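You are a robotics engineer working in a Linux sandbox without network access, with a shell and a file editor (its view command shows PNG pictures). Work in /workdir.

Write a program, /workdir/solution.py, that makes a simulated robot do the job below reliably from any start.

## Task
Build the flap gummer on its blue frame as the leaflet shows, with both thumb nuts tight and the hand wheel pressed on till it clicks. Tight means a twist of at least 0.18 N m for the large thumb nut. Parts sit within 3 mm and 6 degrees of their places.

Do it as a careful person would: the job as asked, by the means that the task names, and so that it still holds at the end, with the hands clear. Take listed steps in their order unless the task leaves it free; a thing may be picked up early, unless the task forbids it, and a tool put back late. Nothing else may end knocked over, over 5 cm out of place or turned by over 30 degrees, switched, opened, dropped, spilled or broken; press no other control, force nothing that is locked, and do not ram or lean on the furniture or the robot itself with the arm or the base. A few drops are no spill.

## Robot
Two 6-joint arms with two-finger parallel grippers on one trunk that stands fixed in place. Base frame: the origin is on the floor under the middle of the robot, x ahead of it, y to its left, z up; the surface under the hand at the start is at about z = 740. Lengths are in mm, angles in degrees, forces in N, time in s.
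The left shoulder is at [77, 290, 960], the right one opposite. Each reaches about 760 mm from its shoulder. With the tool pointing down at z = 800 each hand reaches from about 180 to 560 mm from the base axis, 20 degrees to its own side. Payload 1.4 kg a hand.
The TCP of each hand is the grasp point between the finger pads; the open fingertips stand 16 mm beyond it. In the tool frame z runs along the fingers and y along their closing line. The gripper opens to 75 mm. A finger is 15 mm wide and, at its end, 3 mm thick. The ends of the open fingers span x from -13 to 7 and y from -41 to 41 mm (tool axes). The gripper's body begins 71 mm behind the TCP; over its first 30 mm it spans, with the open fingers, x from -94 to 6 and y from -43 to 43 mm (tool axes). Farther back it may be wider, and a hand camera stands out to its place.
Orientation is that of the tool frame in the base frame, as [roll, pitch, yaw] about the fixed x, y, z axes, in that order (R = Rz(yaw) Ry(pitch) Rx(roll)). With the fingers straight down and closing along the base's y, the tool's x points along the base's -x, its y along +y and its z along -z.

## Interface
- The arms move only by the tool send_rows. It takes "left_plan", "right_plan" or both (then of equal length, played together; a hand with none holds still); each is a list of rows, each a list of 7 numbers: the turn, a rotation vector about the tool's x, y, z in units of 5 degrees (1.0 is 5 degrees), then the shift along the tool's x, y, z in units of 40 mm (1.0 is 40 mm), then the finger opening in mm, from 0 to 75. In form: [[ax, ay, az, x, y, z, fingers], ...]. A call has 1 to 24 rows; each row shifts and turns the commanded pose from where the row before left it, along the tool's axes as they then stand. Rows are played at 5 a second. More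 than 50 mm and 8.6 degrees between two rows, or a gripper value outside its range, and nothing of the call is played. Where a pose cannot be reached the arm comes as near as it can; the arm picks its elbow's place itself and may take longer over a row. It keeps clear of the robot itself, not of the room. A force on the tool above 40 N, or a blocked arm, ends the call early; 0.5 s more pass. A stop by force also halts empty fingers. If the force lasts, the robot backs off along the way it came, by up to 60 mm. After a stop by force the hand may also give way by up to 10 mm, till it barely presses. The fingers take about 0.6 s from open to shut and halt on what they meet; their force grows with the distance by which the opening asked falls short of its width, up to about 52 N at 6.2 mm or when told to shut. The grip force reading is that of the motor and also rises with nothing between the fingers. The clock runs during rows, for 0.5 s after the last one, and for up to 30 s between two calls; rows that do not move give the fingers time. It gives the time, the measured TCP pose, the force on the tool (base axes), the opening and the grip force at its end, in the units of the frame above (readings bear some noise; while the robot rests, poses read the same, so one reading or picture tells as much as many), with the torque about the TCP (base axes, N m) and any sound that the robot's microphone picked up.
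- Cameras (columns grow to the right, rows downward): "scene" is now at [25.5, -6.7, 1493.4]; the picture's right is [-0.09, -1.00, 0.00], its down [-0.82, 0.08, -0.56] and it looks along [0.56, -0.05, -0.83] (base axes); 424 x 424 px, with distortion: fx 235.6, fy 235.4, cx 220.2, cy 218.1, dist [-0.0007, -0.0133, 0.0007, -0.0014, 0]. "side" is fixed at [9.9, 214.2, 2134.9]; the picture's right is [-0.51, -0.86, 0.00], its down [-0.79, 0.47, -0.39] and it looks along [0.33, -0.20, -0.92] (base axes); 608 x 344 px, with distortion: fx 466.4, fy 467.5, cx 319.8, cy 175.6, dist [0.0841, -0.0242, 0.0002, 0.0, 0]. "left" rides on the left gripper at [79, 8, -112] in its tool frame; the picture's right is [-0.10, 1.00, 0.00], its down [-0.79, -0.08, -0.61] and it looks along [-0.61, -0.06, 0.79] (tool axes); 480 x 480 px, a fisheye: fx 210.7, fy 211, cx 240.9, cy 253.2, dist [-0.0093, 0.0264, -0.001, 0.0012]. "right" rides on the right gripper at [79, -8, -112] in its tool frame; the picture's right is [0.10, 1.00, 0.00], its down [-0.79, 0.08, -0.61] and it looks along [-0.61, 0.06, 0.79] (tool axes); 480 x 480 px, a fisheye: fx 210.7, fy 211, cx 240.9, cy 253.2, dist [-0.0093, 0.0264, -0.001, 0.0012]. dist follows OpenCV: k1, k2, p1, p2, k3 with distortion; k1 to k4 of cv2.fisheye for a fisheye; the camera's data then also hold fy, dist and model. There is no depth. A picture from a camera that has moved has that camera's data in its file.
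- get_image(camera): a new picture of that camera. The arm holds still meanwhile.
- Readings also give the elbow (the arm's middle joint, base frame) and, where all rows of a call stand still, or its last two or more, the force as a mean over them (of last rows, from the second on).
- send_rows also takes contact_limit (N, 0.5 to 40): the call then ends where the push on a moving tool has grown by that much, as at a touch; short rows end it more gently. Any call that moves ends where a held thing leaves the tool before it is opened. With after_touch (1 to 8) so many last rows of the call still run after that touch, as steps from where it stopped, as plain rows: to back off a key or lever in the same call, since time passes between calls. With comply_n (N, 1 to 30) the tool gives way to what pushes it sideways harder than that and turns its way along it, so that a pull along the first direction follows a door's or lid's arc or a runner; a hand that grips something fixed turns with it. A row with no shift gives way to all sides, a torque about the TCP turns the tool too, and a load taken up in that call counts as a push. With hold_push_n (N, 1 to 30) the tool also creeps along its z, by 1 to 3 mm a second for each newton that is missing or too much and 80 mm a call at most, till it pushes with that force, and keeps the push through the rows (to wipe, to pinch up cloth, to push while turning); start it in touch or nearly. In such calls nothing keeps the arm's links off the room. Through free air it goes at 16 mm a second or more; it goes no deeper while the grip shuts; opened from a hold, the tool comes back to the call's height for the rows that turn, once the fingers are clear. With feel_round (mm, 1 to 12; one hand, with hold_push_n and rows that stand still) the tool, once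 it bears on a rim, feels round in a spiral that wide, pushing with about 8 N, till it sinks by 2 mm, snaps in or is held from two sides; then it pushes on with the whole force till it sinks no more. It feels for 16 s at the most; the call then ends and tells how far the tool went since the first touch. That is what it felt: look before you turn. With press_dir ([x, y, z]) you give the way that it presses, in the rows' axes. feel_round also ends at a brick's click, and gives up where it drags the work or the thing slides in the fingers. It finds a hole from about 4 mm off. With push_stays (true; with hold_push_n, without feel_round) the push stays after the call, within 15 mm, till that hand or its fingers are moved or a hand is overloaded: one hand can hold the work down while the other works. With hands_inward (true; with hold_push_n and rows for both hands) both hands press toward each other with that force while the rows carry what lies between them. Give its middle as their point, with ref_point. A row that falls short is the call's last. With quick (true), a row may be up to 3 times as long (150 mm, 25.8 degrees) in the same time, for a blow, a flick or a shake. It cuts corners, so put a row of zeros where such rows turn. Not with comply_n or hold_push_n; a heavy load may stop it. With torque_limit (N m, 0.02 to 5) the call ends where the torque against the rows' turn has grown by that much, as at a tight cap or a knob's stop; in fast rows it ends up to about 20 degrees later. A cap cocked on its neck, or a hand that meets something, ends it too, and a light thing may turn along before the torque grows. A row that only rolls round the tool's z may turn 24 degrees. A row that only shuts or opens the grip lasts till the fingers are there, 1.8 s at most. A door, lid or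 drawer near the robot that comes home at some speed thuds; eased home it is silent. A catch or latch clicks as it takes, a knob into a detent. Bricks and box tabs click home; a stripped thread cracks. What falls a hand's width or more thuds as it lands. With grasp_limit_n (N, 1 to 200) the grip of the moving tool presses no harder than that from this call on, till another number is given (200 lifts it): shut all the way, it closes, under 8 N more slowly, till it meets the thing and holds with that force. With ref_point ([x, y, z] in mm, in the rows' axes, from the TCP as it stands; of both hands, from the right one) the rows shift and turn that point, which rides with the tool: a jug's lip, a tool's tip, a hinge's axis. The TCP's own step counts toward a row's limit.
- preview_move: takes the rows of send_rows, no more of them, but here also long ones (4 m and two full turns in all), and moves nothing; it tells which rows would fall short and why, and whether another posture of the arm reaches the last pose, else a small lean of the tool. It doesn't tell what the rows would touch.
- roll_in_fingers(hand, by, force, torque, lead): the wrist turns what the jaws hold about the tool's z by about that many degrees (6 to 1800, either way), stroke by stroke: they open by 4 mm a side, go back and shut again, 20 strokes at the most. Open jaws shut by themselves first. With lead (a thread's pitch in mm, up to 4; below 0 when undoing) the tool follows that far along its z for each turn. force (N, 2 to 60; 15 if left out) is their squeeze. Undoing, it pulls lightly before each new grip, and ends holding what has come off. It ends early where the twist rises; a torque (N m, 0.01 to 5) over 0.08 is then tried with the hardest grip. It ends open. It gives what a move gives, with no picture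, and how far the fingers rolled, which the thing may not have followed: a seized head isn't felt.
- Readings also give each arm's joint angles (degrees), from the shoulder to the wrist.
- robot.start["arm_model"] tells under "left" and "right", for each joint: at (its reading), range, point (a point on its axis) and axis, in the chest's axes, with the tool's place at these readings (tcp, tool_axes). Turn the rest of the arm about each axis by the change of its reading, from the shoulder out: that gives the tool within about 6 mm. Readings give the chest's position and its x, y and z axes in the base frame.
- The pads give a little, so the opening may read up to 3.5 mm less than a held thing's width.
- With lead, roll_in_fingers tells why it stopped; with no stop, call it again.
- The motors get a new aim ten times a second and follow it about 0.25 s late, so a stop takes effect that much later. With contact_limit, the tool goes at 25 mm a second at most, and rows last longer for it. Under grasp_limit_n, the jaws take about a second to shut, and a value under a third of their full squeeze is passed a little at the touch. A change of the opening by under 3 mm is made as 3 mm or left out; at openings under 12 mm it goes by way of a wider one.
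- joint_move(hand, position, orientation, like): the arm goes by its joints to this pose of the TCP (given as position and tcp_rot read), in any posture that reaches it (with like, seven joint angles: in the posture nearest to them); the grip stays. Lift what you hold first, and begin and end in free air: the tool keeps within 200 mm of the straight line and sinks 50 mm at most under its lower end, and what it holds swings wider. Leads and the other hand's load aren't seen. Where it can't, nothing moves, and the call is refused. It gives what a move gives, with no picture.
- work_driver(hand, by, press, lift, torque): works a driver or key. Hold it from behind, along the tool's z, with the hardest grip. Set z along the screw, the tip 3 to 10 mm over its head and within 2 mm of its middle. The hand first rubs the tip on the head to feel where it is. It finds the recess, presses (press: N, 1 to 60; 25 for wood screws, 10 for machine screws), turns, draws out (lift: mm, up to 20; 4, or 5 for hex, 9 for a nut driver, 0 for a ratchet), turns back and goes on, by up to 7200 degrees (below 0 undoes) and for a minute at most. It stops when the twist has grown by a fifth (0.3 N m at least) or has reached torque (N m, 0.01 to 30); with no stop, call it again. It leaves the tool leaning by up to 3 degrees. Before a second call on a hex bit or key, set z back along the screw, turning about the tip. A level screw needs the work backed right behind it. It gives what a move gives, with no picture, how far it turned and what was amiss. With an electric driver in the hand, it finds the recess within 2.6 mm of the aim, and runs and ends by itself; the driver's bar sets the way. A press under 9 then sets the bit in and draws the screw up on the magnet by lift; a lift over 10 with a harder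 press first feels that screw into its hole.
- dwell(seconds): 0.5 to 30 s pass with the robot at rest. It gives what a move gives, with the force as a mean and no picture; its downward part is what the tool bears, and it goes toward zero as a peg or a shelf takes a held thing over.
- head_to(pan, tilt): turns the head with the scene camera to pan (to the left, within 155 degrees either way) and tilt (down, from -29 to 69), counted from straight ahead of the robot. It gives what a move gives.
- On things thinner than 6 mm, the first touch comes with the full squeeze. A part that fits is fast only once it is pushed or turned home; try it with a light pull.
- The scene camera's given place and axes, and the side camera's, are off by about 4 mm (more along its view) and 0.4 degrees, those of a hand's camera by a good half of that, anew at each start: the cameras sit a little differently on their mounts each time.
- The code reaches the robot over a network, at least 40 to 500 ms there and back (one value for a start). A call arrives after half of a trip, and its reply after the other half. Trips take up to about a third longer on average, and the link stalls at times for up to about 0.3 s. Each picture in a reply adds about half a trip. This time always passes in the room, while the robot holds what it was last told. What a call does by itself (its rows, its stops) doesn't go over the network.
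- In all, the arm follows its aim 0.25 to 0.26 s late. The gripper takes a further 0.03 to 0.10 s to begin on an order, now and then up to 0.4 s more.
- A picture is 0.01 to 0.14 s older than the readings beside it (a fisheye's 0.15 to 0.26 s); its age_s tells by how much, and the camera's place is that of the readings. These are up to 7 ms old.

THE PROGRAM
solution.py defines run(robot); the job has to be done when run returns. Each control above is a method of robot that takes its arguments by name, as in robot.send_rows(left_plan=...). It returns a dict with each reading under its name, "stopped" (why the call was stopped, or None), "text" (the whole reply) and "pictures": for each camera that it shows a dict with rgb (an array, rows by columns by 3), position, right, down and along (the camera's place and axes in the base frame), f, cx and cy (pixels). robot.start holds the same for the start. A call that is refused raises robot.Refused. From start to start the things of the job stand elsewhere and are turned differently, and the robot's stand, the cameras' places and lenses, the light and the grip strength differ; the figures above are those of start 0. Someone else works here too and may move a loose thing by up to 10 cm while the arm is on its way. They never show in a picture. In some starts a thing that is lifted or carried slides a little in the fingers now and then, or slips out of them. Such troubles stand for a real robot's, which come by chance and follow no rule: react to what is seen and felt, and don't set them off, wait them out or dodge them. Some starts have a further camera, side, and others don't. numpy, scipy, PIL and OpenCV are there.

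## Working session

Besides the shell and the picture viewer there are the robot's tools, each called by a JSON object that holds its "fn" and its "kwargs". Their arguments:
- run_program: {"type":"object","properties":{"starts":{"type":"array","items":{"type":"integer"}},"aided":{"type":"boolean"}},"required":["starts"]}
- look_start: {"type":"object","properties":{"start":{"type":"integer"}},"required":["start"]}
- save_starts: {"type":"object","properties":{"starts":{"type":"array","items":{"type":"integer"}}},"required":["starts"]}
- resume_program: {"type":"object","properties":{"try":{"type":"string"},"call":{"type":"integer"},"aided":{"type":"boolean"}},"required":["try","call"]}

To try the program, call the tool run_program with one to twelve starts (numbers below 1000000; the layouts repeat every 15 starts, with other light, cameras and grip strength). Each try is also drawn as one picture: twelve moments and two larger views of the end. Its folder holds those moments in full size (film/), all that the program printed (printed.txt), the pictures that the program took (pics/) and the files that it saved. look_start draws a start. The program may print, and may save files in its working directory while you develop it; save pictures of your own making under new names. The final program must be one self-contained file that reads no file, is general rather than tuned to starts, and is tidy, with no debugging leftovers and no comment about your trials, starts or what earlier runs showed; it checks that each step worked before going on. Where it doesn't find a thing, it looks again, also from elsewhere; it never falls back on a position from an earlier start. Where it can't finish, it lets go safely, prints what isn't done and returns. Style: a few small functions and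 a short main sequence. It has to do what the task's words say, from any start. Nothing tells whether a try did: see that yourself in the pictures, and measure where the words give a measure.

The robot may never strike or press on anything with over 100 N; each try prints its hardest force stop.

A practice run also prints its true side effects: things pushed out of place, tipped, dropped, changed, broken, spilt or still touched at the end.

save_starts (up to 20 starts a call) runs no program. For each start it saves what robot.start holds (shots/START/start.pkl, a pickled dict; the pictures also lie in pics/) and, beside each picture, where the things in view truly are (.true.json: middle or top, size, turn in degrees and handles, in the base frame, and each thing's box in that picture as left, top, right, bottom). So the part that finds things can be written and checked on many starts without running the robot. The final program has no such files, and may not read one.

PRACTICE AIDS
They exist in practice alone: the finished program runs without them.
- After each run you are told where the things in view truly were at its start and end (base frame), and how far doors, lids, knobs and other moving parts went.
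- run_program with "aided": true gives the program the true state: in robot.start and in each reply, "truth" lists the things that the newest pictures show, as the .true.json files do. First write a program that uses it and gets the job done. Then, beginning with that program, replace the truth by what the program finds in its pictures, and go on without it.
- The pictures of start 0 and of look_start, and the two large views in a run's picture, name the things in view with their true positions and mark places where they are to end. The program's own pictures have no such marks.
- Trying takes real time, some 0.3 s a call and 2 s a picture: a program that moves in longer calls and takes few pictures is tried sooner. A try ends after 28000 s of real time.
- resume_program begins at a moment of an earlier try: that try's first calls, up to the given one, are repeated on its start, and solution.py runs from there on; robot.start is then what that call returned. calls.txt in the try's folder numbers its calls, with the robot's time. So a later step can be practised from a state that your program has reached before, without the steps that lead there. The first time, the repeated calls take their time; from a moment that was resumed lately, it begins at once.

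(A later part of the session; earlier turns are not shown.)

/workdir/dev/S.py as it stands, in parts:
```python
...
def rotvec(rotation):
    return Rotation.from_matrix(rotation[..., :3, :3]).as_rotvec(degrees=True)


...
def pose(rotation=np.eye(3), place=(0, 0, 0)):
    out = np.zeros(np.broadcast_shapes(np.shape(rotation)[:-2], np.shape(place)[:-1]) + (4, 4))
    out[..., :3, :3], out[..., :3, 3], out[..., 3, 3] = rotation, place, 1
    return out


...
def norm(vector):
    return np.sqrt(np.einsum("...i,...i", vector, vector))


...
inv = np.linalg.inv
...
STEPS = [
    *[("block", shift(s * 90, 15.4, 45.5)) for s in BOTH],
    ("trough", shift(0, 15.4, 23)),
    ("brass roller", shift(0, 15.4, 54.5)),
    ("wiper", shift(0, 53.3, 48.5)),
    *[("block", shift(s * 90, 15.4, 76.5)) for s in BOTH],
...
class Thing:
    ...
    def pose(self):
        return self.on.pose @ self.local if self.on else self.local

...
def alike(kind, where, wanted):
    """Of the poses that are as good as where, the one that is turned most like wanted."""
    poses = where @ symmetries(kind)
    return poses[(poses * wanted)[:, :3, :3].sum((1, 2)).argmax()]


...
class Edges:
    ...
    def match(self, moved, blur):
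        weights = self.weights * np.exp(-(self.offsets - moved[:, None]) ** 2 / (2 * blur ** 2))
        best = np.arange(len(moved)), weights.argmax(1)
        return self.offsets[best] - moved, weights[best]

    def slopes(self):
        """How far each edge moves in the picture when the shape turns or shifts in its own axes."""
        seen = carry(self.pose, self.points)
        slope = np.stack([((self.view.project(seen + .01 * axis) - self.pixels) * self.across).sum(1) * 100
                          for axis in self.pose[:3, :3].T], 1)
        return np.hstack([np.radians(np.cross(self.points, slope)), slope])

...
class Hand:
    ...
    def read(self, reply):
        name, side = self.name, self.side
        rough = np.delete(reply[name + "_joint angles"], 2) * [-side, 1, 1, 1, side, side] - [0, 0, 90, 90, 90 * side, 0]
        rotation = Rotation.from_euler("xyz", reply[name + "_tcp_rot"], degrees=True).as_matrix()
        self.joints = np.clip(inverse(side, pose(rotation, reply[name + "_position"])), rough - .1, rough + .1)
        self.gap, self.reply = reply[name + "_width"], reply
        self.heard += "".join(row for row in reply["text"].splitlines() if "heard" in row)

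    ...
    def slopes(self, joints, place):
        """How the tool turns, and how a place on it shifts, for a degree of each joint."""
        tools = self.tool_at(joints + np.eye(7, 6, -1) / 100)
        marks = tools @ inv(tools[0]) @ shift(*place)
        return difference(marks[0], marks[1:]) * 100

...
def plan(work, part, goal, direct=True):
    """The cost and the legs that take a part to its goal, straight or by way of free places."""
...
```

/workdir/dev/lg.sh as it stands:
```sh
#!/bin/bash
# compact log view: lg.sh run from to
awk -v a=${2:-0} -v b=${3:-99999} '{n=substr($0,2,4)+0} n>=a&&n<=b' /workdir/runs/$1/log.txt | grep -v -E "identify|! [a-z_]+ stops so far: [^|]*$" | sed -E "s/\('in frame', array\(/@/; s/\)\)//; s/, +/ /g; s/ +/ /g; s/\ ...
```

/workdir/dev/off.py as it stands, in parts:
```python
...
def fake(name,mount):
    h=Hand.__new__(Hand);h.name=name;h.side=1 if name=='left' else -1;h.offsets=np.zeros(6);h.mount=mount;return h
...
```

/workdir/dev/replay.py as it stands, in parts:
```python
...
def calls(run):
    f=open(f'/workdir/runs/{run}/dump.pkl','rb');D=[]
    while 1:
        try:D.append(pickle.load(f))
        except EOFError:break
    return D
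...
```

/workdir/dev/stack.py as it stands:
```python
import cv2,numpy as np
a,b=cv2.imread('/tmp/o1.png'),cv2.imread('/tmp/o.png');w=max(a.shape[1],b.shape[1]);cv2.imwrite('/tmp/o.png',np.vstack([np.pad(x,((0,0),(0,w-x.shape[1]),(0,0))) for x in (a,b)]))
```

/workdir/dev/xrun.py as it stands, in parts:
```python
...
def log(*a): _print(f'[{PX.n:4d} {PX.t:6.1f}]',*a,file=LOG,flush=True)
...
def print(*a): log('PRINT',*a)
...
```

View /tmp/o.png

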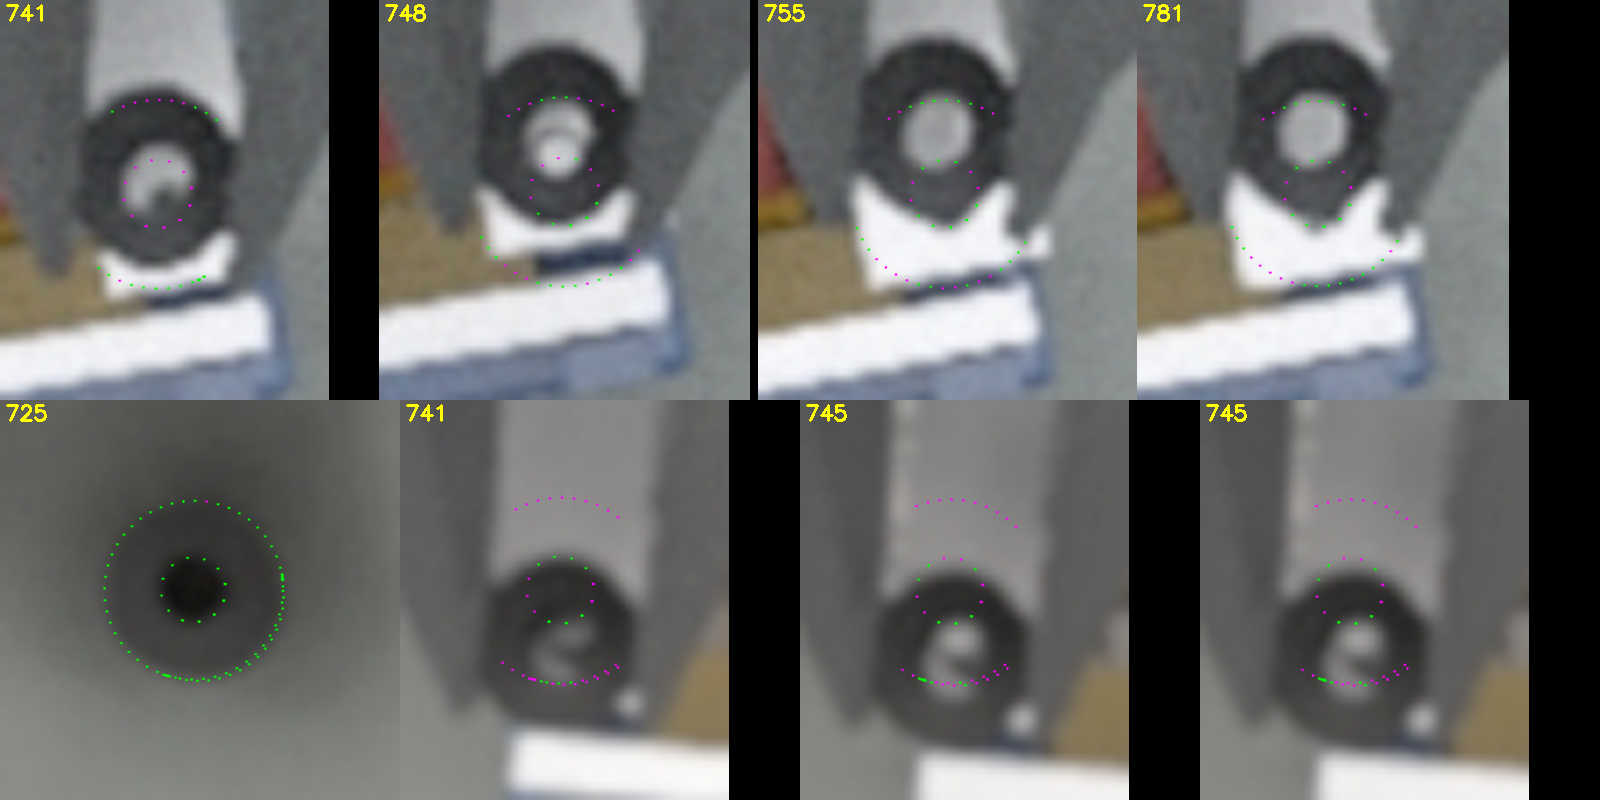

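```bash
cd /workdir && sed -n 1,22p src/b_shapes.py; grep -n "def hole" -A4 src/b_shapes.py; grep -n "def frame_end" -A16 src/b_shapes.py; N=300 W=150 dev/lg.sh 023_start50 546 660 | grep -E "see_mounted|plan|grip 0" ; N=300 W=150 dev/lg.sh 023_start57 622 730 | grep -E "see_mounted|plan"; N=300 W=150 dev/lg.sh 023_start50 1092 1203 | grep -E "plan|fit fence.*@|dip|PRINT|along|grip 0" | sed -E 's/fit fence //; s/moved //' | awk '!seen[$1]++ || /dip/' | head -24
```

```text
# ---------------------------------------------------------------- shapes

# Red against blue, green against purple, and lightness, all relative to the bench; nan stands for any.
ANY = np.nan
COLOURS = dict(bench=(0, 0, 0), blue=(-.55, -.05, ANY), bronze=(.95, -.1, ANY), brass=(.8, .15, ANY),
               red=(.75, -.4, ANY), orange=(1, -.28, ANY), yellow=(1.1, .25, ANY), wood=(.55, -.08, ANY),
               cream=(.1, 0, 1), steel=(0, 0, ANY), black=(0, 0, -1), hole=(ANY, ANY, -2), finger=(0, 0, -1))
TINTS = np.array(list(COLOURS.values()), float)
FINGER = list(COLOURS).index("finger")


class Solid:
    """A convex solid between two rings of corners."""

    def __init__(self, lower, upper, colour, bevel=0.0):
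        count = len(lower)
        self.colour, self.bevel = list(COLOURS).index(colour), bevel
        self.corners = c = np.vstack([lower, upper]).astype(float)
        i = np.arange(count)
        j = (i + 1) % count
        lids = [np.cross(c[k + 1] - c[k], c[k + count // 2 + 1] - c[k]) for k in (0, count)]
84:def hole(x, y, z, radius):
85-    return peg(x, y, (z - .3, z + .1), radius, "hole")
86-
87-
88-def axle(x, radius, colour="steel"):
92:def frame_end(s):
93-    """Posts, lugs, pins and stud at one end of the frame: x runs along the rollers, y from the label to the back."""
94-    x, base, top = (s * 83.4, s * 96.7), 21.8, 108
95-    outlines = ([(-14.5, base), (5.3, base), (5.3, 105), (2.3, top), (-14.5, top)],
96-                [(25.5, base), (45.3, base), (45.3, top), (28.5, top), (25.5, 105)],
97-                [(45.3, base), (48.8, base), (48.8, 58), (45.3, 61)],
98-                [(57.8, base), (67.3, base), (67.3, 60), (60.8, 60), (57.8, 57)])
99-    blocks = ((x, (5.3, 25.5), 45), (x, (48.8, 57.8), 48.5), ((s * 59.2, s * 72.5), (-61, -15.9), 64),
100-              ((s * 42.4, s * 58), (-13.6, -10.8), 26), ((s * 42.4, s * 58), (41.5, 45.2), 26),
101-              ((s * 77.1, s * 80.6), (.3, 30), 26))
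102-    pins = ((90, 35.4, (top, 136.5), 2.9), (90, -4.6, (top, 120), 2.5),
103-            (66, -51.1, (64, 83.6), 2.5), (66, -23.1, (64, 83.6), 2.5))
104-    return ([prism(x, outline, "blue") for outline in outlines]
105-            + [box(u, v, (base, height), "blue") for u, v, height in blocks]
106-            + [peg(s * u, v, z, radius, "steel") for u, v, z, radius in pins])
107-
108-
560 grip 0/200 -> 57.5 53.6 z 132.3 F [0.2 -0.3 -0.6]
563 see_mounted [-1.1 -7.1 -0.5 0.7 -1.4 -2.1] 
566 grip 0/200 -> 59.6 54.2 z 130.4 F [-1.5 -1.0 0.4]
587 grip 0/200 -> 57.5 53.2 z 132.6 F [2.4 0.6 0.7]
590 see_mounted [-0.5 -7.1 0.3 1.4 -0.6 -1.2] 
593 grip 0/200 -> 59.8 54.3 z 128.8 F [-0.9 -0.9 0.0]
621 grip 0/200 -> 59.8 53.7 z 130.8 F [-2.5 -0.3 -4.1]
624 see_mounted [-0.3 -6.4 0.2 1.2 -0.2 -1.3] 
628 grip 0/200 -> 57.5 53.9 z 134.5 F [-1.4 -0.2 0.5]
647 grip 0/9 -> 58.0 12.9 z 134.2 F [-4.6 -2.1 -1.3]
650 see_mounted [-0.7 -6.2 -0.6 2 -0.6 -0.2] 
654 grip 0/200 -> 59.8 54.0 z 128.8 F [-0.4 0.5 0.4]
622 see_mounted [-0.3 -2.1 -0.6 0.4 -0.1 1.3] 
622 plan cap 13.5 r w57.8 t10 c0 [453 -422]>[426 24] q[34 46 -21 -27 10 -109] 
651 see_mounted [-0.6 -7.5 -0.1 0.7 -2.1 -0.8] 
673 see_mounted [-0.3 -7.2 0 1.5 -1.3 -2] 
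701 see_mounted [-0.8 -7.5 0 1.5 -0.8 -1.3] 
729 see_mounted [-0.7 -5.8 -0.4 2.1 -0.2 -1.5] 
729 plan buffer 25.3 l w18 t0 c0 [362 550]>[376 160] q[-24 42 13 -53 0 -8] || r w18 t20 c0 [376 160]>[449 -155] q[34 36 -3 -31 -19 86] 
729 plan buffer 13.2 r w18 t10 c0 [375 -528]>[449 -155] q[30 35 -4 -30 -9 90] 
1092 plan fence 19.9 r w51.6 t10 c0 [365 -226]>[532 -149] q[19 60 -42 -19 12 90] 
1100 dip 14.7 went 5.5 F [-7.1 1.8 0.5]
1101 grip 0/200 -> 51.2 53.9 z 21.4 F [1.2 0.4 0.2]
1106 0.75 [-0.3 -0.1 0.3 0.8 0 -0.1] @[0.6 -0.1 0.5 -64.4 -32.9 110.8] TRUE [-63.9 -34.3] foot 108 tilt 2
1108 0.71 [0.1 0.1 0 0 0 -0.1] @[-0.3 0.2 -0.1 -65.5 -38.7 92.7] TRUE [-64.3 -38.4] foot 92 tilt 1
1114 0.75 [0 0 0.1 0.1 -0.1 -0.1] @[-0.7 0.7 -0.8 -65.8 -40.9 97.9] TRUE [-65.2 -41.2] foot 98 tilt 1
1115 dip 26.7 went 14.2 F [-3.9 -0.4 1.6]
1117 0.73 [0.1 0.3 0 0 0.1 -0.1] @[-0.2 0.1 0.6 -63.8 -39.3 89.7] TRUE [-62.4 -39] foot 89 tilt 1
1124 0.75 [0.1 -0.1 0 0.1 0 -0.1] @[0.8 0.2 0.7 -65.5 -38.4 89.1] TRUE [-64.3 -38.4] foot 91 tilt 0
1126 dip 17.1 went 6.3 F [-0.9 0.4 1.5]
1128 0.70 [0.1 -0.3 0 0.1 0 -0.1] @[-0.5 -0.2 0.1 -64.6 -38.7 92] TRUE [-63.3 -38.7] foot 93 tilt 1
1132 0.72 [0 -0.1 0.1 0.1 0 -0.1] @[-0.6 -0.5 1 -64.5 -39.6 93.6] TRUE [-62.4 -39] foot 94 tilt 1
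1133 dip 21.4 went 10.1 F [2.9 2.2 3.3]
1135 0.66 [0 -0.2 0.1 0.1 -0.1 -0.1] @[0.1 0.2 0.1 -67.1 -36.7 89.3] TRUE [-65.5 -35.8] foot 90 tilt 0
1142 0.70 [0.1 -0.1 -0.2 0.1 0 -0.1] @[-0.9 0.7 0.6 -67.7 -40 94.6] TRUE [-65.9 -39.9] foot 94 tilt 1
1144 dip 24.0 went 11.3 F [6.8 3.4 6.5]
1146 0.72 [0 0.2 0.1 0 0.1 -0.1] @[0 0.2 0.5 -64.8 -35.8 90.9] TRUE [-64.6 -36.1] foot 91 tilt 0
1153 0.74 [-0.1 0 0.1 0.1 0 -0.1] @[-0.6 0.3 0 -65.8 -36 100.6] TRUE [-64.6 -36.1] foot 100 tilt 1
1158 dip 36.7 went 23.6 F [-8.9 -2.0 -0.8]
1160 0.77 [0.1 0.2 -0.2 0 0 -0.1] @[-0.7 -0.1 0.1 -64.1 -42.1 91.3] TRUE [-64.6 -42.5] foot 91 tilt 2
1167 0.81 [-0.1 0.2 0 0 0 -0.1] @[-2.1 -0.2 -0.9 -66 -49.3 108.7] TRUE [-65.6 -48.5] foot 110 tilt 3
1174 dip 52.3 went 41.0 F [-2.8 -0.5 1.8]
1176 0.76 [0 0.1 0 0 0 -0.1] @[-0.7 0 0 -65.9 -40 91.6] TRUE [-64.9 -40.3] foot 93 tilt 2
1182 0.76 [0.1 -0.1 0 0.1 0 -0.1] @[-0.8 -1.1 0.1 -63.1 -40.8 99] TRUE [-63 -40.9] foot 101 tilt 2
```

```bash
cd /workdir && cat dev/replay.py; cat > dev/dips.py <<'EOF'
# where each entering dip ended, by the encoders: dips.py RUN kind
from replay import *
import sys,re
np.set_printoptions(precision=1,suppress=True,linewidth=200)
for run in sorted(glob.glob(f'/workdir/runs/{sys.argv[1]}*')):
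    run=run.split('/')[-1];D=calls(run);C={d[1]:d for d in D if d[0]=='call'};F=[d for d in D if d[0]=='fit']
    on=False
    for l in open(f'/workdir/runs/{run}/log.txt'):
        if l[0]!='[': continue
        n=int(l[1:5]);t=l[14:].strip()
        if t.startswith('pick True'): on=True
        if t.startswith(('plan','mount','screw')): on=False
        m=re.match(r'dip ([-\d.]+) went ([-\d.]+)',t)
        if not(m and on): continue
        nl=max(d[1] for d in F if d[1]<=n);fs=[d for d in F if d[1]==nl];part=[d for d in fs if d[7]!='frame'];fr=[d for d in fs if d[7]=='frame']
        if not part or not fr or part[0][7] not in sys.argv[2].split(','): continue
        p=max(part,key=lambda d:d[10]*(1.5 if d is part[0] else 1));f=max(fr,key=lambda d:d[10])
        h=fake(p[2],p[6]);h.offsets=p[5];h.joints=p[3];local=inv(h.pose)@p[9];h.heard=''
        def at(k):
            r=dict(C[k][4]);r['text']='';h.read(r);return inv(f[9])@h.pose@local,h.joints
        (a,qa),(b,qb)=at(n-1),at(n);seats=[s for k,s in STEPS if k==p[7]];s=min(seats,key=lambda s:norm((s-b)[:2,3]))
        sl=h.slopes(qa,(f[9]@a)[:3,3])[1,3:]@f[9][:3,:3];dz=(b-a)[2,3];plan=(a-s)[:3,3]+sl/sl[2]*dz
        print(run[9:],n,p[7],'z %.0f>%.1f'%(a[2,3],b[2,3]),'planned',plan[:2],'got',(b-s)[:2,3],'dq',(qb-qa).round(2),'yaw %.1f'%rotvec(alike(p[7],b,s))[2])
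EOF
./py dev/dips.py 023 fence,table; ./py dev/dips.py 023 nut | grep -v "^46"
```

```text
# reconstruct aims and joints from a run's dump
from off import *
def calls(run):
    f=open(f'/workdir/runs/{run}/dump.pkl','rb');D=[]
    while 1:
        try:D.append(pickle.load(f))
        except EOFError:break
    return D
def joints(r,name):
    h=Hand.__new__(Hand);h.name=name;h.side=1 if name=='left' else -1;h.heard='';h.read({**r,'text':''});return h.joints
def trace(run,name):
    side=1 if name=='left' else -1;cmd=None;out=[]
    for d in calls(run):
        if d[0]!='call' or d[2]=='get_image': continue
        _,n,fn,k,r=d;aims=[]
        if fn=='joint_move' and k['hand']==name:
            cmd=pose(Rotation.from_euler('xyz',k['orientation'],degrees=True).as_matrix(),k['position']);aims=[inverse(side,cmd)]
        elif fn=='send_rows' and name+'_plan' in k and cmd is not None:
            for row in k[name+'_plan']:
                cmd=cmd@nudge(np.array(row[:6])*[5,5,5,40,40,40]);aims.append(inverse(side,cmd))
        if aims: out.append((n,fn,np.array(aims),joints(r,name),r))
    return out
if __name__=='__main__':
    import sys
    T=trace(sys.argv[1],sys.argv[2]);lo,hi=int(sys.argv[3]),int(sys.argv[4])
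    for (_,_,_,q0,_),(n,fn,A,q,r) in zip(T,T[1:]):
        if lo<=n<=hi: print(f'{n:4d} {len(A):2d} lead',(A[-2]-q0) if len(A)>1 else '','moved',q-q0,'rest',A[-1]-q)
50 1057 table z 102>84.1 planned [0.4 0.1] got [ 3.1 -2.8] dq [-0.1  2.2  0.2 -0.9  1.1 -0. ] yaw 0.2
50 1072 table z 113>80.4 planned [-0.2 -0.1] got [0.9 0.2] dq [ 0.1  3.9  0.2 -0.4  0.2  0. ] yaw 0.5
50 1086 table z 75>74.7 planned [0.3 2.1] got [-0.3  1.7] dq [-0.1  0.1 -0.1 -0.   0.1  0.1] yaw 0.3
45 837 nut z 143>139.5 planned [-0. -0.] got [-0.8  0.1] dq [-0.2  1.1 -0.5  0.5  1.  -0. ] yaw -0.7
45 844 nut z 141>137.4 planned [ 0.2 -0.1] got [ 0.2 -0.1] dq [-0.1  0.6 -0.   0.   0.2 -0. ] yaw 0.0
45 850 nut z 144>134.1 planned [ 1.6 -0.9] got [ 1.6 -0.9] dq [-0.   1.4  0.  -0.1  0.1  0.2] yaw -0.1
45 1010 nut z 143>135.6 planned [ 0.1 -0.2] got [0.2 0.4] dq [ 0.1  1.1  0.  -0.2 -0.1 -0. ] yaw 1.5
45 1020 nut z 143>141.6 planned [-0.1  0.8] got [0.2 0.8] dq [-0.1  0.5 -0.6  0.5  0.1  0. ] yaw 0.8
45 1024 nut z 143>140.6 planned [-1.6  0.8] got [-1.6  1.2] dq [-0.   0.7 -0.7  0.5  0.1 -0. ] yaw -0.1
45 1029 nut z 144>136.5 planned [ 1. -0.] got [ 1.4 -0.6] dq [ 0.   1.   0.1 -0.  -0.2 -0. ] yaw -0.5
45 1038 nut z 137>136.1 planned [ 1.  -0.7] got [ 1.2 -0.9] dq [-0.1  0.1  0.  -0.   0.1 -0. ] yaw -0.1
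45 1054 nut z 141>137.9 planned [ 2.4 -1. ] got [ 2.8 -1.3] dq [-0.1  0.5 -0.2  0.3 -0.  -0. ] yaw -0.4
45 1069 nut z 157>140.8 planned [-3.1  1.3] got [-3.2  1.3] dq [ 0.   2.3 -0.4  0.3 -0.1 -0.1] yaw -1.0
45 1080 nut z 151>141.5 planned [3.  0.5] got [2.8 0.4] dq [-0.   1.5 -0.4  0.4  0.1  0.1] yaw -0.1Traceback (most recent call last):
  File "/workdir/dev/dips.py", line 21, in <module>
    (a,qa),(b,qb)=at(n-1),at(n);seats=[s for k,s in STEPS if k==p[7]];s=min(seats,key=lambda s:norm((s-b)[:2,3]))
                  ~~^^^^^
  File "/workdir/dev/dips.py", line 20, in at
    r=dict(C[k][4]);r['text']='';h.read(r);return inv(f[9])@h.pose@local,h.joints
                                 ~~~~~~^^^
  File "/workdir/dev/S.py", line 578, in read
    rough = np.delete(reply[name + "_joint angles"], 2) * [-side, 1, 1, 1, side, side] - [0, 0, 90, 90, 90 * side, 0]
                      ~~~~~^^^^^^^^^^^^^^^^^^^^^^^^
KeyError: 'right_joint angles'
Traceback (most recent call last):
  File "/workdir/dev/dips.py", line 21, in <module>
    (a,qa),(b,qb)=at(n-1),at(n);seats=[s for k,s in STEPS if k==p[7]];s=min(seats,key=lambda s:norm((s-b)[:2,3]))
                  ~~^^^^^
  File "/workdir/dev/dips.py", line 20, in at
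    r=dict(C[k][4]);r['text']='';h.read(r);return inv(f[9])@h.pose@local,h.joints
                                 ~~~~~~^^^
  File "/workdir/dev/S.py", line 578, in read
    rough = np.delete(reply[name + "_joint angles"], 2) * [-side, 1, 1, 1, side, side] - [0, 0, 90, 90, 90 * side, 0]
                      ~~~~~^^^^^^^^^^^^^^^^^^^^^^^^
KeyError: 'left_joint angles'
```

```bash
cd /workdir && sed -i "s/            r=dict(C\[k\]\[4\]);/            k=k-(C[k][2]=='get_image');r=dict(C[k][4]);/" dev/dips.py; ./py dev/dips.py 023 fence,table | tail -13; ./py dev/dips.py 023 nut | grep -v -E "^4[56]"; ./py dev/dips.py 023_start58 cap,brass\ roller;  ./py dev/dips.py 023_start55 wiper | sed -n 9,30p
```

```text
50 1115 fence z 98>84.0 planned [ 0.1 -0.5] got [ 1.  -0.1] dq [ 0.1  2.1 -0.8  0.6  0.  -0.1] yaw -1.0
50 1126 fence z 89>82.4 planned [0.3 0.6] got [ 1.5 -0.1] dq [ 0.1  1.1 -0.6  0.3  0.2 -0.1] yaw 0.8
50 1133 fence z 93>82.9 planned [1.5 0.3] got [1.6 0.3] dq [ 0.   1.8 -1.   0.8 -0.  -0. ] yaw 1.0
50 1144 fence z 96>84.3 planned [-1.2 -0.1] got [-0.3 -0.8] dq [ 0.1  1.9 -1.   0.5  0.1 -0.2] yaw 0.1
50 1158 fence z 108>84.7 planned [-0.2  0.7] got [0.4 0.1] dq [ 0.   3.8 -1.8  1.1  0.1 -0.2] yaw -0.2
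50 1174 fence z 124>83.0 planned [ 0.2 -2.4] got [ 2.1 -2.6] dq [-0.   5.8 -1.8  0.8  0.6 -0.1] yaw 0.0
50 1186 fence z 102>84.4 planned [ 2.7 -0.2] got [ 2.8 -0. ] dq [ 0.   2.5 -0.9  0.6 -0.  -0. ] yaw 0.6
50 1202 fence z 97>82.1 planned [ 0.2 -0.9] got [ 3.2 -0.8] dq [ 0.1  2.  -0.6  0.4  0.7 -0.1] yaw 0.2
51 1152 table z 83>70.2 planned [ 3.  -3.2] got [ 0.4 -0.3] dq [ 0.   1.9  0.  -0.9  0.   0.3] yaw 0.3
51 1204 fence z 93>72.9 planned [-1.9 -2.3] got [-1.7 -0.2] dq [ 0.1  2.8  0.2 -0.7  0.1 -0.1] yaw 0.3
51 1238 fence z 89>72.7 planned [ 3.1 -3.2] got [ 1.8 -0.5] dq [-0.1  2.8 -0.1 -0.6 -0.1  0.1] yaw -0.1
64 1012 table z 102>87.2 planned [-1.   1.3] got [-5.   4.8] dq [-0.1  3.2 -1.  -0.1  0.9  0. ] yaw -0.0
64 1019 table z 88>70.7 planned [ 2.1 -4.4] got [ 1.2 -0.5] dq [-0.2  2.9  0.1 -1.1  0.1  0.2] yaw -0.0
48 833 nut z 145>133.7 planned [-1.   0.3] got [0.5 1.1] dq [ 0.2  1.8  0.  -0.2  0.1  0. ] yaw 0.3
48 997 nut z 145>133.0 planned [0.3 0.4] got [ 0.4 -0.1] dq [-0.   1.6 -0.  -0.1  0.1 -0. ] yaw -0.2
50 821 nut z 141>134.5 planned [-0.1  0.5] got [ 0.1 -0.5] dq [ 0.1  1.  -0.2 -0.1 -0.2 -0.1] yaw 0.3
51 745 nut z 141>134.1 planned [-0.2  0.1] got [ 0.5 -0.7] dq [-0.   1.2 -0.5  0.5 -0.3 -0. ] yaw -0.9
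51 923 nut z 145>138.1 planned [0.  0.5] got [0.1 0.5] dq [-0.   1.2 -0.5  0.4  0.1 -0. ] yaw 0.6
51 927 nut z 143>132.3 planned [ 0.4 -1.1] got [0.8 0. ] dq [-0.   1.6 -0.1 -0.1 -0.2 -0. ] yaw 0.7
56 936 nut z 141>138.1 planned [-0.6  0.4] got [-0.9  0.4] dq [ 0.   0.2  0.2 -0.2  0.1 -0.1] yaw 0.1
56 944 nut z 147>133.6 planned [ 0.8 -0.5] got [ 0.6 -0.6] dq [-0.   1.5  0.2 -0.2  0.2  0.1] yaw 1.3
56 1135 nut z 144>133.9 planned [ 0.6 -0.3] got [ 0.7 -0.4] dq [-0.   1.4  0.2 -0.2  0.  -0. ] yaw 0.6
57 809 nut z 143>135.9 planned [-0.5  0.4] got [0.3 0.2] dq [ 0.1  1.1  0.  -0.1 -0.1 -0. ] yaw 0.4
57 813 nut z 136>135.6 planned [-0.5  0.4] got [-0.7  0.3] dq [-0.   0.1 -0.1  0.  -0.  -0.1] yaw 0.2
57 822 nut z 149>141.9 planned [ 1.8 -0.5] got [ 1.4 -0.4] dq [-0.   1.3 -0.5  0.5 -0.1  0. ] yaw -0.7
57 826 nut z 146>138.4 planned [-0.9 -0.9] got [-1.8 -0.4] dq [-0.1  1.2 -0.1  0.2 -0.1  0. ] yaw -0.3
57 831 nut z 146>141.5 planned [-0.4  0. ] got [-1.  -0.2] dq [-0.1  1.1 -0.6  0.5 -0.   0.1] yaw -1.1
57 840 nut z 144>137.7 planned [ 0.7 -1. ] got [-0.9 -1.2] dq [-0.1  1.   0.  -0.  -0.3 -0.1] yaw -0.6
57 847 nut z 143>142.0 planned [ 3.1 -0.1] got [3.6 0.3] dq [ 0.1  0.5 -0.5  0.6 -0.  -0. ] yaw -0.2
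57 854 nut z 142>137.3 planned [-2.6 -1.4] got [-1.5 -0.8] dq [ 0.1  1.  -0.4  0.5  0.2 -0.2] yaw -0.6
57 885 nut z 143>134.6 planned [-0.3  0.2] got [-1.2 -0.6] dq [ 0.   1.4 -0.2  0.  -0.4 -0.2] yaw -0.1
58 984 nut z 144>137.8 planned [0.1 0.1] got [0.1 0.5] dq [ 0.1  1.  -0.1  0.1 -0.1 -0.1] yaw 0.3
58 990 nut z 142>132.8 planned [-0.8  0.6] got [-1.1  0.1] dq [ 0.1  1.4 -0.  -0.  -0.3 -0. ] yaw 0.7
58 1207 nut z 143>135.0 planned [0.1 0.3] got [-1.5  0.8] dq [ 0.1  1.9 -0.4  0.4 -0.8 -0.1] yaw -0.5
64 711 nut z 142>134.0 planned [0.3 0. ] got [-0.5 -0.4] dq [ 0.1  1.   0.2 -0.2  0.   0. ] yaw 0.0
64 834 nut z 141>138.5 planned [-0.5  0. ] got [-1.   0.2] dq [ 0.1  0.8 -0.5  0.4 -0.1 -0. ] yaw 0.9
64 839 nut z 145>133.6 planned [ 0.6 -0.6] got [-0.7 -0.4] dq [ 0.   1.8 -0.1  0.   0.3  0. ] yaw -0.0
58 555 brass roller z 120>104.8 planned [2.4 1.1] got [2.5 1.7] dq [-0.1  2.2  0.1  0.   0.  -0. ] yaw 0.3
58 563 brass roller z 90>83.2 planned [-0.5 -0.1] got [-0.3 -0. ] dq [-0.   1.1 -0.1  0.1  0.1  0. ] yaw -0.4
58 568 brass roller z 86>84.6 planned [-1.  -1.3] got [-0.7 -1.7] dq [ 0.   0.3 -0.1  0.1  0.1 -0. ] yaw 0.0
58 576 brass roller z 91>85.6 planned [-1.7 -2.2] got [-0.5 -2.6] dq [ 0.1  0.9 -0.2  0.2  0.2  0.1] yaw 0.2
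58 584 brass roller z 89>85.2 planned [-0.3 -0.4] got [ 0. -0.] dq [-0.   0.5  0.   0.1  0.1 -0. ] yaw 0.2
58 594 brass roller z 90>86.0 planned [-0.2 -2.4] got [-0.2 -2.3] dq [-0.   0.7 -0.2  0.2  0.1  0. ] yaw -0.0
58 603 brass roller z 87>84.2 planned [-1.7 -0.1] got [-1.3 -0.1] dq [-0.   0.5 -0.1  0.1  0.1 -0.1] yaw -0.2
58 611 brass roller z 88>85.4 planned [-2.9 -3.9] got [-2.1 -4.2] dq [ 0.1  0.6 -0.1  0.2  0.1  0.1] yaw 0.3
58 622 brass roller z 90>85.4 planned [0.9 1.5] got [1.1 1.3] dq [ 0.   0.8 -0.1  0.1  0.1 -0. ] yaw 0.0
58 656 brass roller z 122>103.4 planned [1.7 1.7] got [2.3 2.3] dq [ 0.   2.8 -0.1  0.1 -0.1 -0. ] yaw -0.0
58 666 brass roller z 87>73.2 planned [1.4 2.3] got [1.  0.4] dq [ 0.1  2.1 -0.2 -0.4 -0.   0. ] yaw -0.0
58 812 cap z 144>142.6 planned [ 0.5 -0.4] got [ 0.1 -0.5] dq [-0.1  0.7 -0.7  0.7  0.  -0. ] yaw -0.2
58 815 cap z 144>142.6 planned [ 1.3 -0.7] got [ 1.7 -0.4] dq [ 0.1  0.6 -0.6  0.6  0.  -0. ] yaw 0.3
58 823 cap z 143>141.9 planned [ 2.  -0.3] got [2.1 0.1] dq [ 0.1  0.9 -1.1  1.   0.   0.1] yaw 0.5
58 830 cap z 143>140.8 planned [-0.7 -0.7] got [-0.6 -0.4] dq [ 0.1  0.7 -0.4  0.4 -0.1  0. ] yaw 0.5
58 835 cap z 145>142.4 planned [0.5 0.3] got [0.7 0.6] dq [ 0.   1.2 -1.1  1.1  0.1  0. ] yaw -0.2
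58 839 cap z 143>142.1 planned [ 1.3 -1.4] got [ 1.4 -1.2] dq [ 0.   0.8 -0.9  0.9  0.1  0. ] yaw 0.1
58 850 cap z 144>142.9 planned [ 3.7 -0.1] got [3.9 0.1] dq [ 0.1  0.8 -0.9  0.8 -0.   0. ] yaw -0.3
58 858 cap z 145>126.2 planned [-5.   1.5] got [-4.   0.5] dq [-0.   2.8 -0.  -0.4  0.  -0. ] yaw 0.9
58 867 cap z 126>113.8 planned [-5.3  2.8] got [-3.3  1.3] dq [-0.   1.9 -0.1 -0.5  0.1  0. ] yaw -0.5
58 891 cap z 144>123.6 planned [-1.7  0.2] got [-2.3  0.1] dq [-0.   1.8  0.8 -0.6  0.1 -0. ] yaw -0.6
58 898 cap z 123>110.1 planned [-1.6 -0.1] got [-0.3 -0.5] dq [ 0.1  1.6 -0.2 -0.2 -0.1  0. ] yaw -0.4
55 498 wiper z 114>91.6 planned [1.4 2.7] got [1.6 4.4] dq [-0.1  4.   0.1  0.1 -0.1 -0. ] yaw -0.2
55 515 wiper z 73>68.3 planned [-0.2 -3.3] got [ 0.5 -1.9] dq [-0.   1.7 -1.3  1.8  0.1  0.1] yaw 0.2
55 520 wiper z 70>67.8 planned [-1.2 -3.5] got [-0.4 -2.3] dq [ 0.   1.1 -1.1  1.5  0.1 -0. ] yaw -0.0
55 529 wiper z 70>67.2 planned [-0.8 -3.2] got [-1.1 -2.6] dq [-0.1  1.  -0.9  1.1  0.  -0. ] yaw -0.1
55 537 wiper z 70>67.1 planned [-2.3 -2.8] got [-0.8 -2.7] dq [ 0.1  1.1 -1.   1.3  0.2 -0. ] yaw 0.1
55 546 wiper z 68>66.4 planned [-1.8 -2.7] got [-1.2 -2.2] dq [ 0.   1.  -1.   1.2  0.1  0. ] yaw -0.0
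55 550 wiper z 69>66.5 planned [-1.3 -3.7] got [-1.  -2.9] dq [-0.   1.1 -1.   1.3  0.1  0. ] yaw 0.0
55 566 wiper z 69>66.6 planned [ 2.5 -3. ] got [ 2.1 -3. ] dq [-0.   0.8 -0.6  0.7 -0.1  0.1] yaw 0.0
55 582 wiper z 69>66.8 planned [-3.3 -2.4] got [-2.7 -1.1] dq [-0.   1.1 -1.2  1.6  0.1 -0. ] yaw -0.1
55 620 wiper z 120>99.9 planned [0.8 0.7] got [-3.   2.5] dq [ 0.   3.9  0.2 -0.4 -1.3  0. ] yaw 0.2
55 634 wiper z 102>98.4 planned [-0.8  1.9] got [-2.7  2.4] dq [-0.1  0.8 -0.1 -0.  -0.4 -0. ] yaw 0.1
55 641 wiper z 107>92.1 planned [2.9 3.4] got [3.4 3.8] dq [ 0.1  2.7  0.1  0.  -0.   0.1] yaw -0.0
55 658 wiper z 73>69.9 planned [-1.8 -2.3] got [-2.4 -1.4] dq [-0.1  1.7 -1.6  1.9 -0.1  0.1] yaw -0.5
55 674 wiper z 80>76.7 planned [-1.8 -1.1] got [-2.   0.7] dq [-0.1  2.  -2.   2.5 -0.1  0. ] yaw -0.6
55 734 wiper z 101>91.7 planned [-4.3  4.7] got [-5.9  3.6] dq [ 0.1  2.  -0.2 -0.1 -0.5  0.2] yaw 0.3
55 751 wiper z 106>65.0 planned [ 4.9 19.8] got [ 5.6 20.1] dq [-0.1  8.3 -1.1  0.6  0.2  0. ] yaw -7.1
55 762 wiper z 56>55.5 planned [ 2.1 11.2] got [ 2.5 10.9] dq [ 0.1  0.1  0.1 -0.1 -0.  -0.1] yaw -6.7
55 780 wiper z 63>55.4 planned [ 4.3 13.4] got [ 3.8 12.2] dq [-0.   2.1 -0.9  0.7  0.   0.1] yaw -7.4
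55 798 wiper z 68>54.5 planned [ 1.2 15.4] got [ 1.9 12.2] dq [-0.1  3.1 -0.9  0.4  0.8  0.1] yaw -7.7
55 809 wiper z 66>54.9 planned [ 2.  13.4] got [ 3.  10.7] dq [-0.   2.5 -0.8  0.4  0.7  0. ] yaw -6.7
55 827 wiper z 67>54.8 planned [ 3.3 12.9] got [ 3.6 11. ] dq [-0.1  2.7 -0.7  0.4  0.5  0. ] yaw -6.6
55 838 wiper z 64>55.6 planned [4.8 9.8] got [4.2 9.4] dq [-0.1  2.  -0.7  0.5  0.  -0.1] yaw -5.8
```

```bash
cd /workdir && N=8 W=170 dev/lg.sh 023_start50 926 927; N=300 W=170 dev/lg.sh 023_start50 962 1042 | grep -v "fit frame" | head -36; echo; N=300 W=170 dev/lg.sh 023_start58 1099 1135 | grep -v "fit frame" | head -20
```

```text
926 screw_on 
926 CHECKPOINT 13
926 plan nut inf 
926 GAVE UP 13 the nut cannot be brought to its place
926 CHECKPOINT 14
926 plan wheel 19.5 r w54 t50 c0 [563 -303]>[428 1] q[61 70 -33 -35 -55 29] 
962 press_on 
962 CHECKPOINT 15
962 plan table 36.3 r w56 t50 c0 [696 -376]>[420 -448] q[-6 41 24 -73 -49 -80] || r w56 t0 c0 [420 -448]>[515 -87] q[21 61 -40 -21 1 -92] 
966 fit table 0.62 moved [-0.4 -0.2 0 -4.3 -4.4 3.3] z 17.3 
968 fit table 0.57 moved [0.5 -0.1 -0.1 -1.6 0.7 -1.6] z 15.7 
971 settle 2 calls left [0.3 0.3 0.1 -1.2 -0.6 0]
972 dip 23.0 went 22.5 F [-3.1 -0.4 0.5]
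972 along sight -8.9
975 settle 2 calls left [0.4 0.8 -0.2 -0.2 -0.6 0]
976 dip 7.2 went -0.2 F [1.5 0.7 0.0]
976 along sight -2.6
977 grip 0/200 -> 57.3 52.8 z 20.5 F [-2.8 -0.7 -0.1]
978 pick True 
981 fit table 0.09 moved [0.2 2.7 -0.1 -1.1 0 -6.3] @[-0.8 -2.3 -18.2 -311.3 166.7 19.3] TRUE [-286 153.3] foot 42 tilt 1
981 fit table 0.09 moved [0.3 3 -0.1 -0.9 0 -5.3] @[-0.9 -2.6 -18.2 -306.7 165.2 20.4] TRUE [-286 153.3] foot 42 tilt 1
981 fit table 0.13 moved [0.2 4.3 -0.1 -0.8 -0.1 -4.4] @[-1.1 -3.9 -18.2 -316.2 168.4 21.3] TRUE [-286 153.3] foot 42 tilt 1
981 fit table 0.09 moved [0.2 2.6 -0.1 -0.3 0 -1.5] @[-0.8 -2.3 -18.2 -312.1 166.9 19.1] TRUE [-286 153.3] foot 42 tilt 1
981 fit table 0.09 moved [-0.8 -2.4 0.9 -8.3 -0.4 4.3] @[0.9 2.6 -17.2 -304.3 164.8 34.9] TRUE [-286 153.3] foot 42 tilt 1
981 fit table 0.05 moved [-0.2 1.3 0.2 -0.3 -0.1 -3.9] @[1.7 10.8 -18 -315 168 23.1] TRUE [-286 153.3] foot 42 tilt 1
981 fit table 0.53 moved [-1 -1.7 0.1 -0.7 0 -0.1] @[-0.9 -10.1 -17.9 -309.2 166 25] TRUE [-286 153.3] foot 42 tilt 1
984 lower off [0.1 1 -1.2 -6.8 -1.3 -4.2] 
985 set_down TROUBLE something is in the way of the table
985 PRINT Trying again since something is in the way of the table.
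989 fit table 0.34 moved [1.3 -0.7 0.6 -3.2 -0.1 -0.1] @[-1.7 0.6 25.9 -326.8 -118.4 37.9] TRUE [-301.5 -110] foot 32 tilt 10
989 fit table 0.35 moved [1.3 -0.6 0.5 1.6 -0.1 -0.3] @[-1.6 0.5 25.9 -326.7 -118.4 37.8] TRUE [-301.5 -110] foot 32 tilt 10
989 fit table 0.37 moved [1.1 -0.6 -0.1 1.7 0 -0.4] @[-1.5 0.5 25.3 -335.8 -122.8 37.7] TRUE [-301.5 -110] foot 32 tilt 10
989 fit table 0.16 moved [0.8 0.9 -0.3 -2 0.1 0.2] @[-0.9 -0.9 25.1 -327.9 -119.2 33.2] TRUE [-301.5 -110] foot 32 tilt 10
989 fit table 0.24 moved [1 2 -0.3 -5.1 -0.4 -4.9] @[-0.8 -2 25.1 -325.3 -117.4 38.2] TRUE [-301.5 -110] foot 32 tilt 10
989 fit table 0.11 moved [1.4 0.3 -0.1 -4.9 -0.2 0.4] @[-4.2 11.3 25.1 -327.6 -118.7 38.5] TRUE [-301.5 -110] foot 32 tilt 10
989 fit table 0.07 moved [-0.2 -4.3 -0.1 -1.2 0.1 2.7] @[1.6 -7.4 25.5 -326.7 -118.6 40.4] TRUE [-301.5 -110] foot 32 tilt 10
990 lower off [0 -0.2 0.4 0.1 1.3 -1] 
992 grip 0/200 -> 56.8 50.4 z 35.4 F [0.4 0.2 0.9]
993 grip 75/200 -> 74.8 0.0 z 35.5 F [-0.8 -0.9 -0.3]
994 set_down 
994 recover 
994 plan table 31.5 r w56 t50 c0 [700 -374]>[444 -640] q[-53 63 -22 -50 51 80] || r w56 t0 c0 [444 -640]>[515 -87] q[21 61 -40 -21 1 -92] 

1099 search 21 missing [] offsets [-1.5 -0.4 -0.6 -2.3 0 0.7] [-2.2 -0.1 -0.3 1.5 0.7 1.4] 
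1099 recover 
1099 plan nut 19.6 r w25 t10 c0 [572 -245]>[328 -144] q[27 43 14 -48 3 -26] || l w25 t10 c0 [328 -144]>[382 132] q[-14 22 14 -33 -11 94] 
1103 fit nut 0.58 moved [-0.5 -0.3 0 -0.7 -4.9 -1.1] z -1.1 
1105 fit nut 0.52 moved [-0.5 -0.2 0 0.7 1.1 0.1] z -1.0 
1107 settle 1 calls left [0.1 0 0 -0.3 0 0]
1108 dip 12.9 went 0.6 F [1.1 0.7 3.4]
1108 along sight 2.6
1109 grip 0/200 -> 25.1 52.1 z 20.7 F [-1.7 -0.9 -0.7]
1110 pick True 
1111 ! send_rows stopped in row 7 (right hand): the held thing left the tool; the commanded pose is now the measured one
1112 set_down TROUBLE the right arm was stopped: stopped in row 7 (right hand): the held thing left the tool; the commanded pose is now the measured one
1112 PRINT Trying again since the right arm was stopped: stopped in row 7 (right hand): the held thing left the tool; the commanded pose is now the measured one.
1113 grip 0/200 -> 0.0 40.6 z 90.4 F [-0.8 -0.9 -1.1]
1114 grip 20/200 -> 20.1 0.0 z 90.5 F [-2.1 -0.7 -1.2]
1121 search 21 missing [] offsets [-1.5 -0.4 -0.6 -2.3 0 0.7] [-2.2 -0.1 -0.3 1.5 0.7 1.4] 
1121 recover 
1121 plan nut 18.9 r w25 t0 c0 [553 -244]>[328 -144] q[29 35 25 -61 -1 -28] || l w25 t10 c0 [328 -144]>[382 132] q[-14 22 14 -33 -11 94] 
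1124 fit nut 0.61 moved [-0.1 0.5 0 -2 0.5 -0.8] z -0.8 
1126 fit nut 0.52 moved [-0.6 -0.1 0 1.3 1.5 1.7] z 0.9 
```

```bash
cd /workdir && for x in "45 1216 1280" "51 1025 1118" "56 1296 1340" "64 941 979" "50 926 962"; do set -- $x; echo "== $1"; N=300 W=120 dev/lg.sh 023_start$1 $2 $3 | grep -E "plan|dip|rub|along|feel|thread|push_home|heard|PRINT|press_on" | sed -E 's/ F \[([-0-9.]+) [^]]*\]/F\1/; s/^[0-9]+ rub //; s/dip 10.0 went ([-0-9.]+) ?F.*/d\1/' | tr '\n' ' ' | cut -c1-1300; echo; done
```

```text
== 45
1216 plan wheel 20.5 r w54 t45 c0 [405 -484]>[418 53] q[27 58 -13 -58 57 21]  1247 d9.5 1248 d1.2 1248 along sight 1.3 1248 feel_height  [129.9 12.8 66.1]F11 [129.6 12.7 66.2]F11.7 [129.7 12.7 66.4]F9.2 [129.5 12.6 65.3]F10.8 [129.7 12.7 66.4]F11.4 [129.7 12.7 65]F12.6 [128.7 4.4 122.3]F11.1 [120 10.7 105.5]F1.7 [118.2 8.4 89.2]F5.6 [119 8.4 87.7]F3.3 [119.1 8.6 86]F3.9 [118.8 7.9 83.8]F4.4 [118.2 7.5 82.5]F9.8 [118.5 6.9 81.7]F11.2 

== 51
1025 plan wheel 15.3 r w54 t40 c0 [413 -468]>[414 -148] q[-6 49 13 -46 50 -85]  1046 d10.9 1047 d0.7 1047 along sight -2.6 1047 feel_height  [118 14.2 54.6]F0.5 [117.3 14.6 54.6]F3.6 [117.3 15 55.1]F3.5 [117.1 14.9 54.4]F3.8 [117.2 15.4 58.8]F4 [117.1 16.5 52.7]F3.9 [116.9 16.7 54.7]F3.9 [117 16.4 53.8]F5.5 [117.1 16 56]F3 [116.9 17.7 51.9]F4.1 [117 16.1 53.2]F2.9 1063 thread False  1072 d9.8 1073 d3.2 1073 along sight 0.8 1073 feel_height  [118.6 16 55.6]F3.5 [118.3 16 55.6]F4.6 [118.3 15.7 55.9]F4 [118.6 16.3 53.6]F4.5 [118.6 16.1 55.7]F3.5 [118.1 17.2 52.1]F5.5 [118.2 17.4 56.4]F3.5 [118 17.1 51.8]F4.2 [118.2 15 55.2]F3.3 [118.2 18.7 51.8]F5.2 [118.3 16.6 52.1]F3.7 1089 thread False  1100 d12.0 1101 d1.2 1101 along sight -0.2 1101 feel_height  [114.6 12.9 54.2]F-0.2 1110 thread True  [106.4 12.6 53.9]F0.3 [104.5 12.4 54.1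]F8.1 [102.8 12.3 54.6]F12.4 [102 12.5 54.8]F16.8 1115 ! send_rows heard: snap [100.3 12.1 54.6]F21.7 1115 push_home True  1118 press_on  1118 plan table 15.6 r w56 t0 c0 [521 -396]>[369 -39] q[43 43 -8 -35 2 46]  

== 56
1296 plan wheel 15.0 r w54 t40 c0 [361 -557]>[398 -151] q[-4 45 21 -54 48 -90]  1313 d9.7 1314 d4.1 1314 along sight -0.0 1314 feel_height  [118.3 14.9 55.7]F2.9 [117.9 15.2 55.6]F5.9 [117.9 15.1 55.9]F3.3 [117.9 15.3 55]F4 [118 14.6 56.6]F3.6 [110.3 15.3 53.2]F0.4 1323 thread True  [106.9 15.1 53.5]F3.5 [105 15.2 53.8]F8.5 [103.7 15.1 53.9]F12.2 [102.4 15.2 54]F16.8 [111.8 -6.6 36]F10.8 [111 -7.1 35.6]F14.1 [109.8 -6.4 34.4]F15 [108.9 -6.6 33.2]F17.3 

== 64
941 plan wheel 15.5 r w54 t30 c0 [391 -483]>[420 -230] q[-17 63 -5 -27 54 -49]  960 d8.1 961 d1.9 961 along sight -1.9 961 feel_height  [117.4 15.2 54.8]F2.6 [116.9 15.2 54.8]F4.7 [116.5 15.2 55]F5.8 [116.5 14.7 54.1]F3.1 [116.6 15.6 58.4]F3.7 [116.4 16.9 52.2]F4.3 [111.7 15.3 54.7]F0.7 971 thread True  [105.6 14.6 53.4]F2.2 [103.8 14.9 53.4]F7.7 [102.8 15.3 53.5]F11.6 [101.2 14.6 53.8]F15.1 976 ! send_rows heard: snap [99.6 14.1 53.5]F17.6 976 push_home True  979 press_on  979 plan table 16.0 r w56 t0 c0 [549 -434]>[359 -125] q[37 29 14 -47 2 60]  

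== 50
926 plan nut inf  926 plan wheel 19.5 r w54 t50 c0 [563 -303]>[428 1] q[61 70 -33 -35 -55 29]  948 d12.4 949 d1.0 949 along sight 0.5 949 feel_height  [108.3 15.1 54.9]F4 954 thread True  [103.4 14.6 54.2]F4.8 [101.4 14.3 54]F5.7 [100.1 14.1 53.9]F12.4 [98.6 14 53.1]F16.6 959 ! send_rows heard: snap [96.5 14 53.2]F21.7 959 push_home True  962 press_on  962 plan table 36.3 r w56 t50 c0 [696 -376]>[420 -448] q[-6 41 24 -73 -49 -80] || r w56 t0 c0 [420 -448]>[515 -87] q[21  
```

```bash
cd /workdir && ls runs/023_start45/film | tail -4; N=300 W=150 dev/lg.sh 023_start45 1236 1280 | grep -v "rub" | head -20;  C=0 G=3 S=480 ./py dev/show.py 023_start45 1238 1246 1280; cp /tmp/o.png /tmp/o1.png; C=0 G=3 S=480 ./py dev/show.py 023_start56 1305 1312 1340; ./py dev/stack.py
```

```text
08_1336s.png
09_1736s.png
10_2136s.png
11_2543s.png
1236 lower off [0.6 0.4 -0.2 0.6 -2 0.3] 
1237 fit wheel 0.70 moved [-0.1 0.3 0 0 -0.1 0.4] @[0.3 89.2 0.5 112.6 16.4 79.5] 
1237 fit frame 0.51 moved [0 -0.5 -0.9 1.3 0.7 0.3] z 6.5 
1239 settle 2 calls left [0.1 -0.6 -1.3 -0.2 -0.1 0]
1240 fit wheel 0.66 moved [-0.3 -0.1 0 0 0 0] @[-0.3 90.7 1.4 109.2 18.2 80.3] 
1240 fit frame 0.51 moved [0.6 -1.6 2.3 -2.1 -3 -1.9] z 4.6 
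1246 settle 6 calls left [-0.7 0.1 1.4 1.1 0.3 0]
1247 dip 10.0 went 9.5 F [-2.9 -0.9 0.1]
1248 dip 10.0 went 1.2 F [-3.3 -1.5 1.6]
1248 along sight 1.3
1248 feel_height 
1249 lower off [0.9 1.1 1.9 6.2 -2.2 -2.6] 
1250 lower off [-0.8 0.2 2.1 -0.8 9.5 -10.2] 
1256 settle 6 calls left [-0.4 -2.2 2.1 4 6.5 -10.5]
1262 END ^^^^^^^
1265 fit wheel 0.49 moved [-0.7 -4.6 0 -0.3 0.5 -16] @[7.8 61.1 -6.7 115.3 5.6 114.7] 
1271 lower off [-7.2 -17.5 -9 17.3 41.8 -55.9] 
1273 grip 0/200 -> 52.4 51.8 z 107.3 F [-3.4 -3.6 3.8]
1274 grip 74/200 -> 73.7 0.1 z 99.2 F [4.7 -0.6 4.0]
1275 set_down 
```

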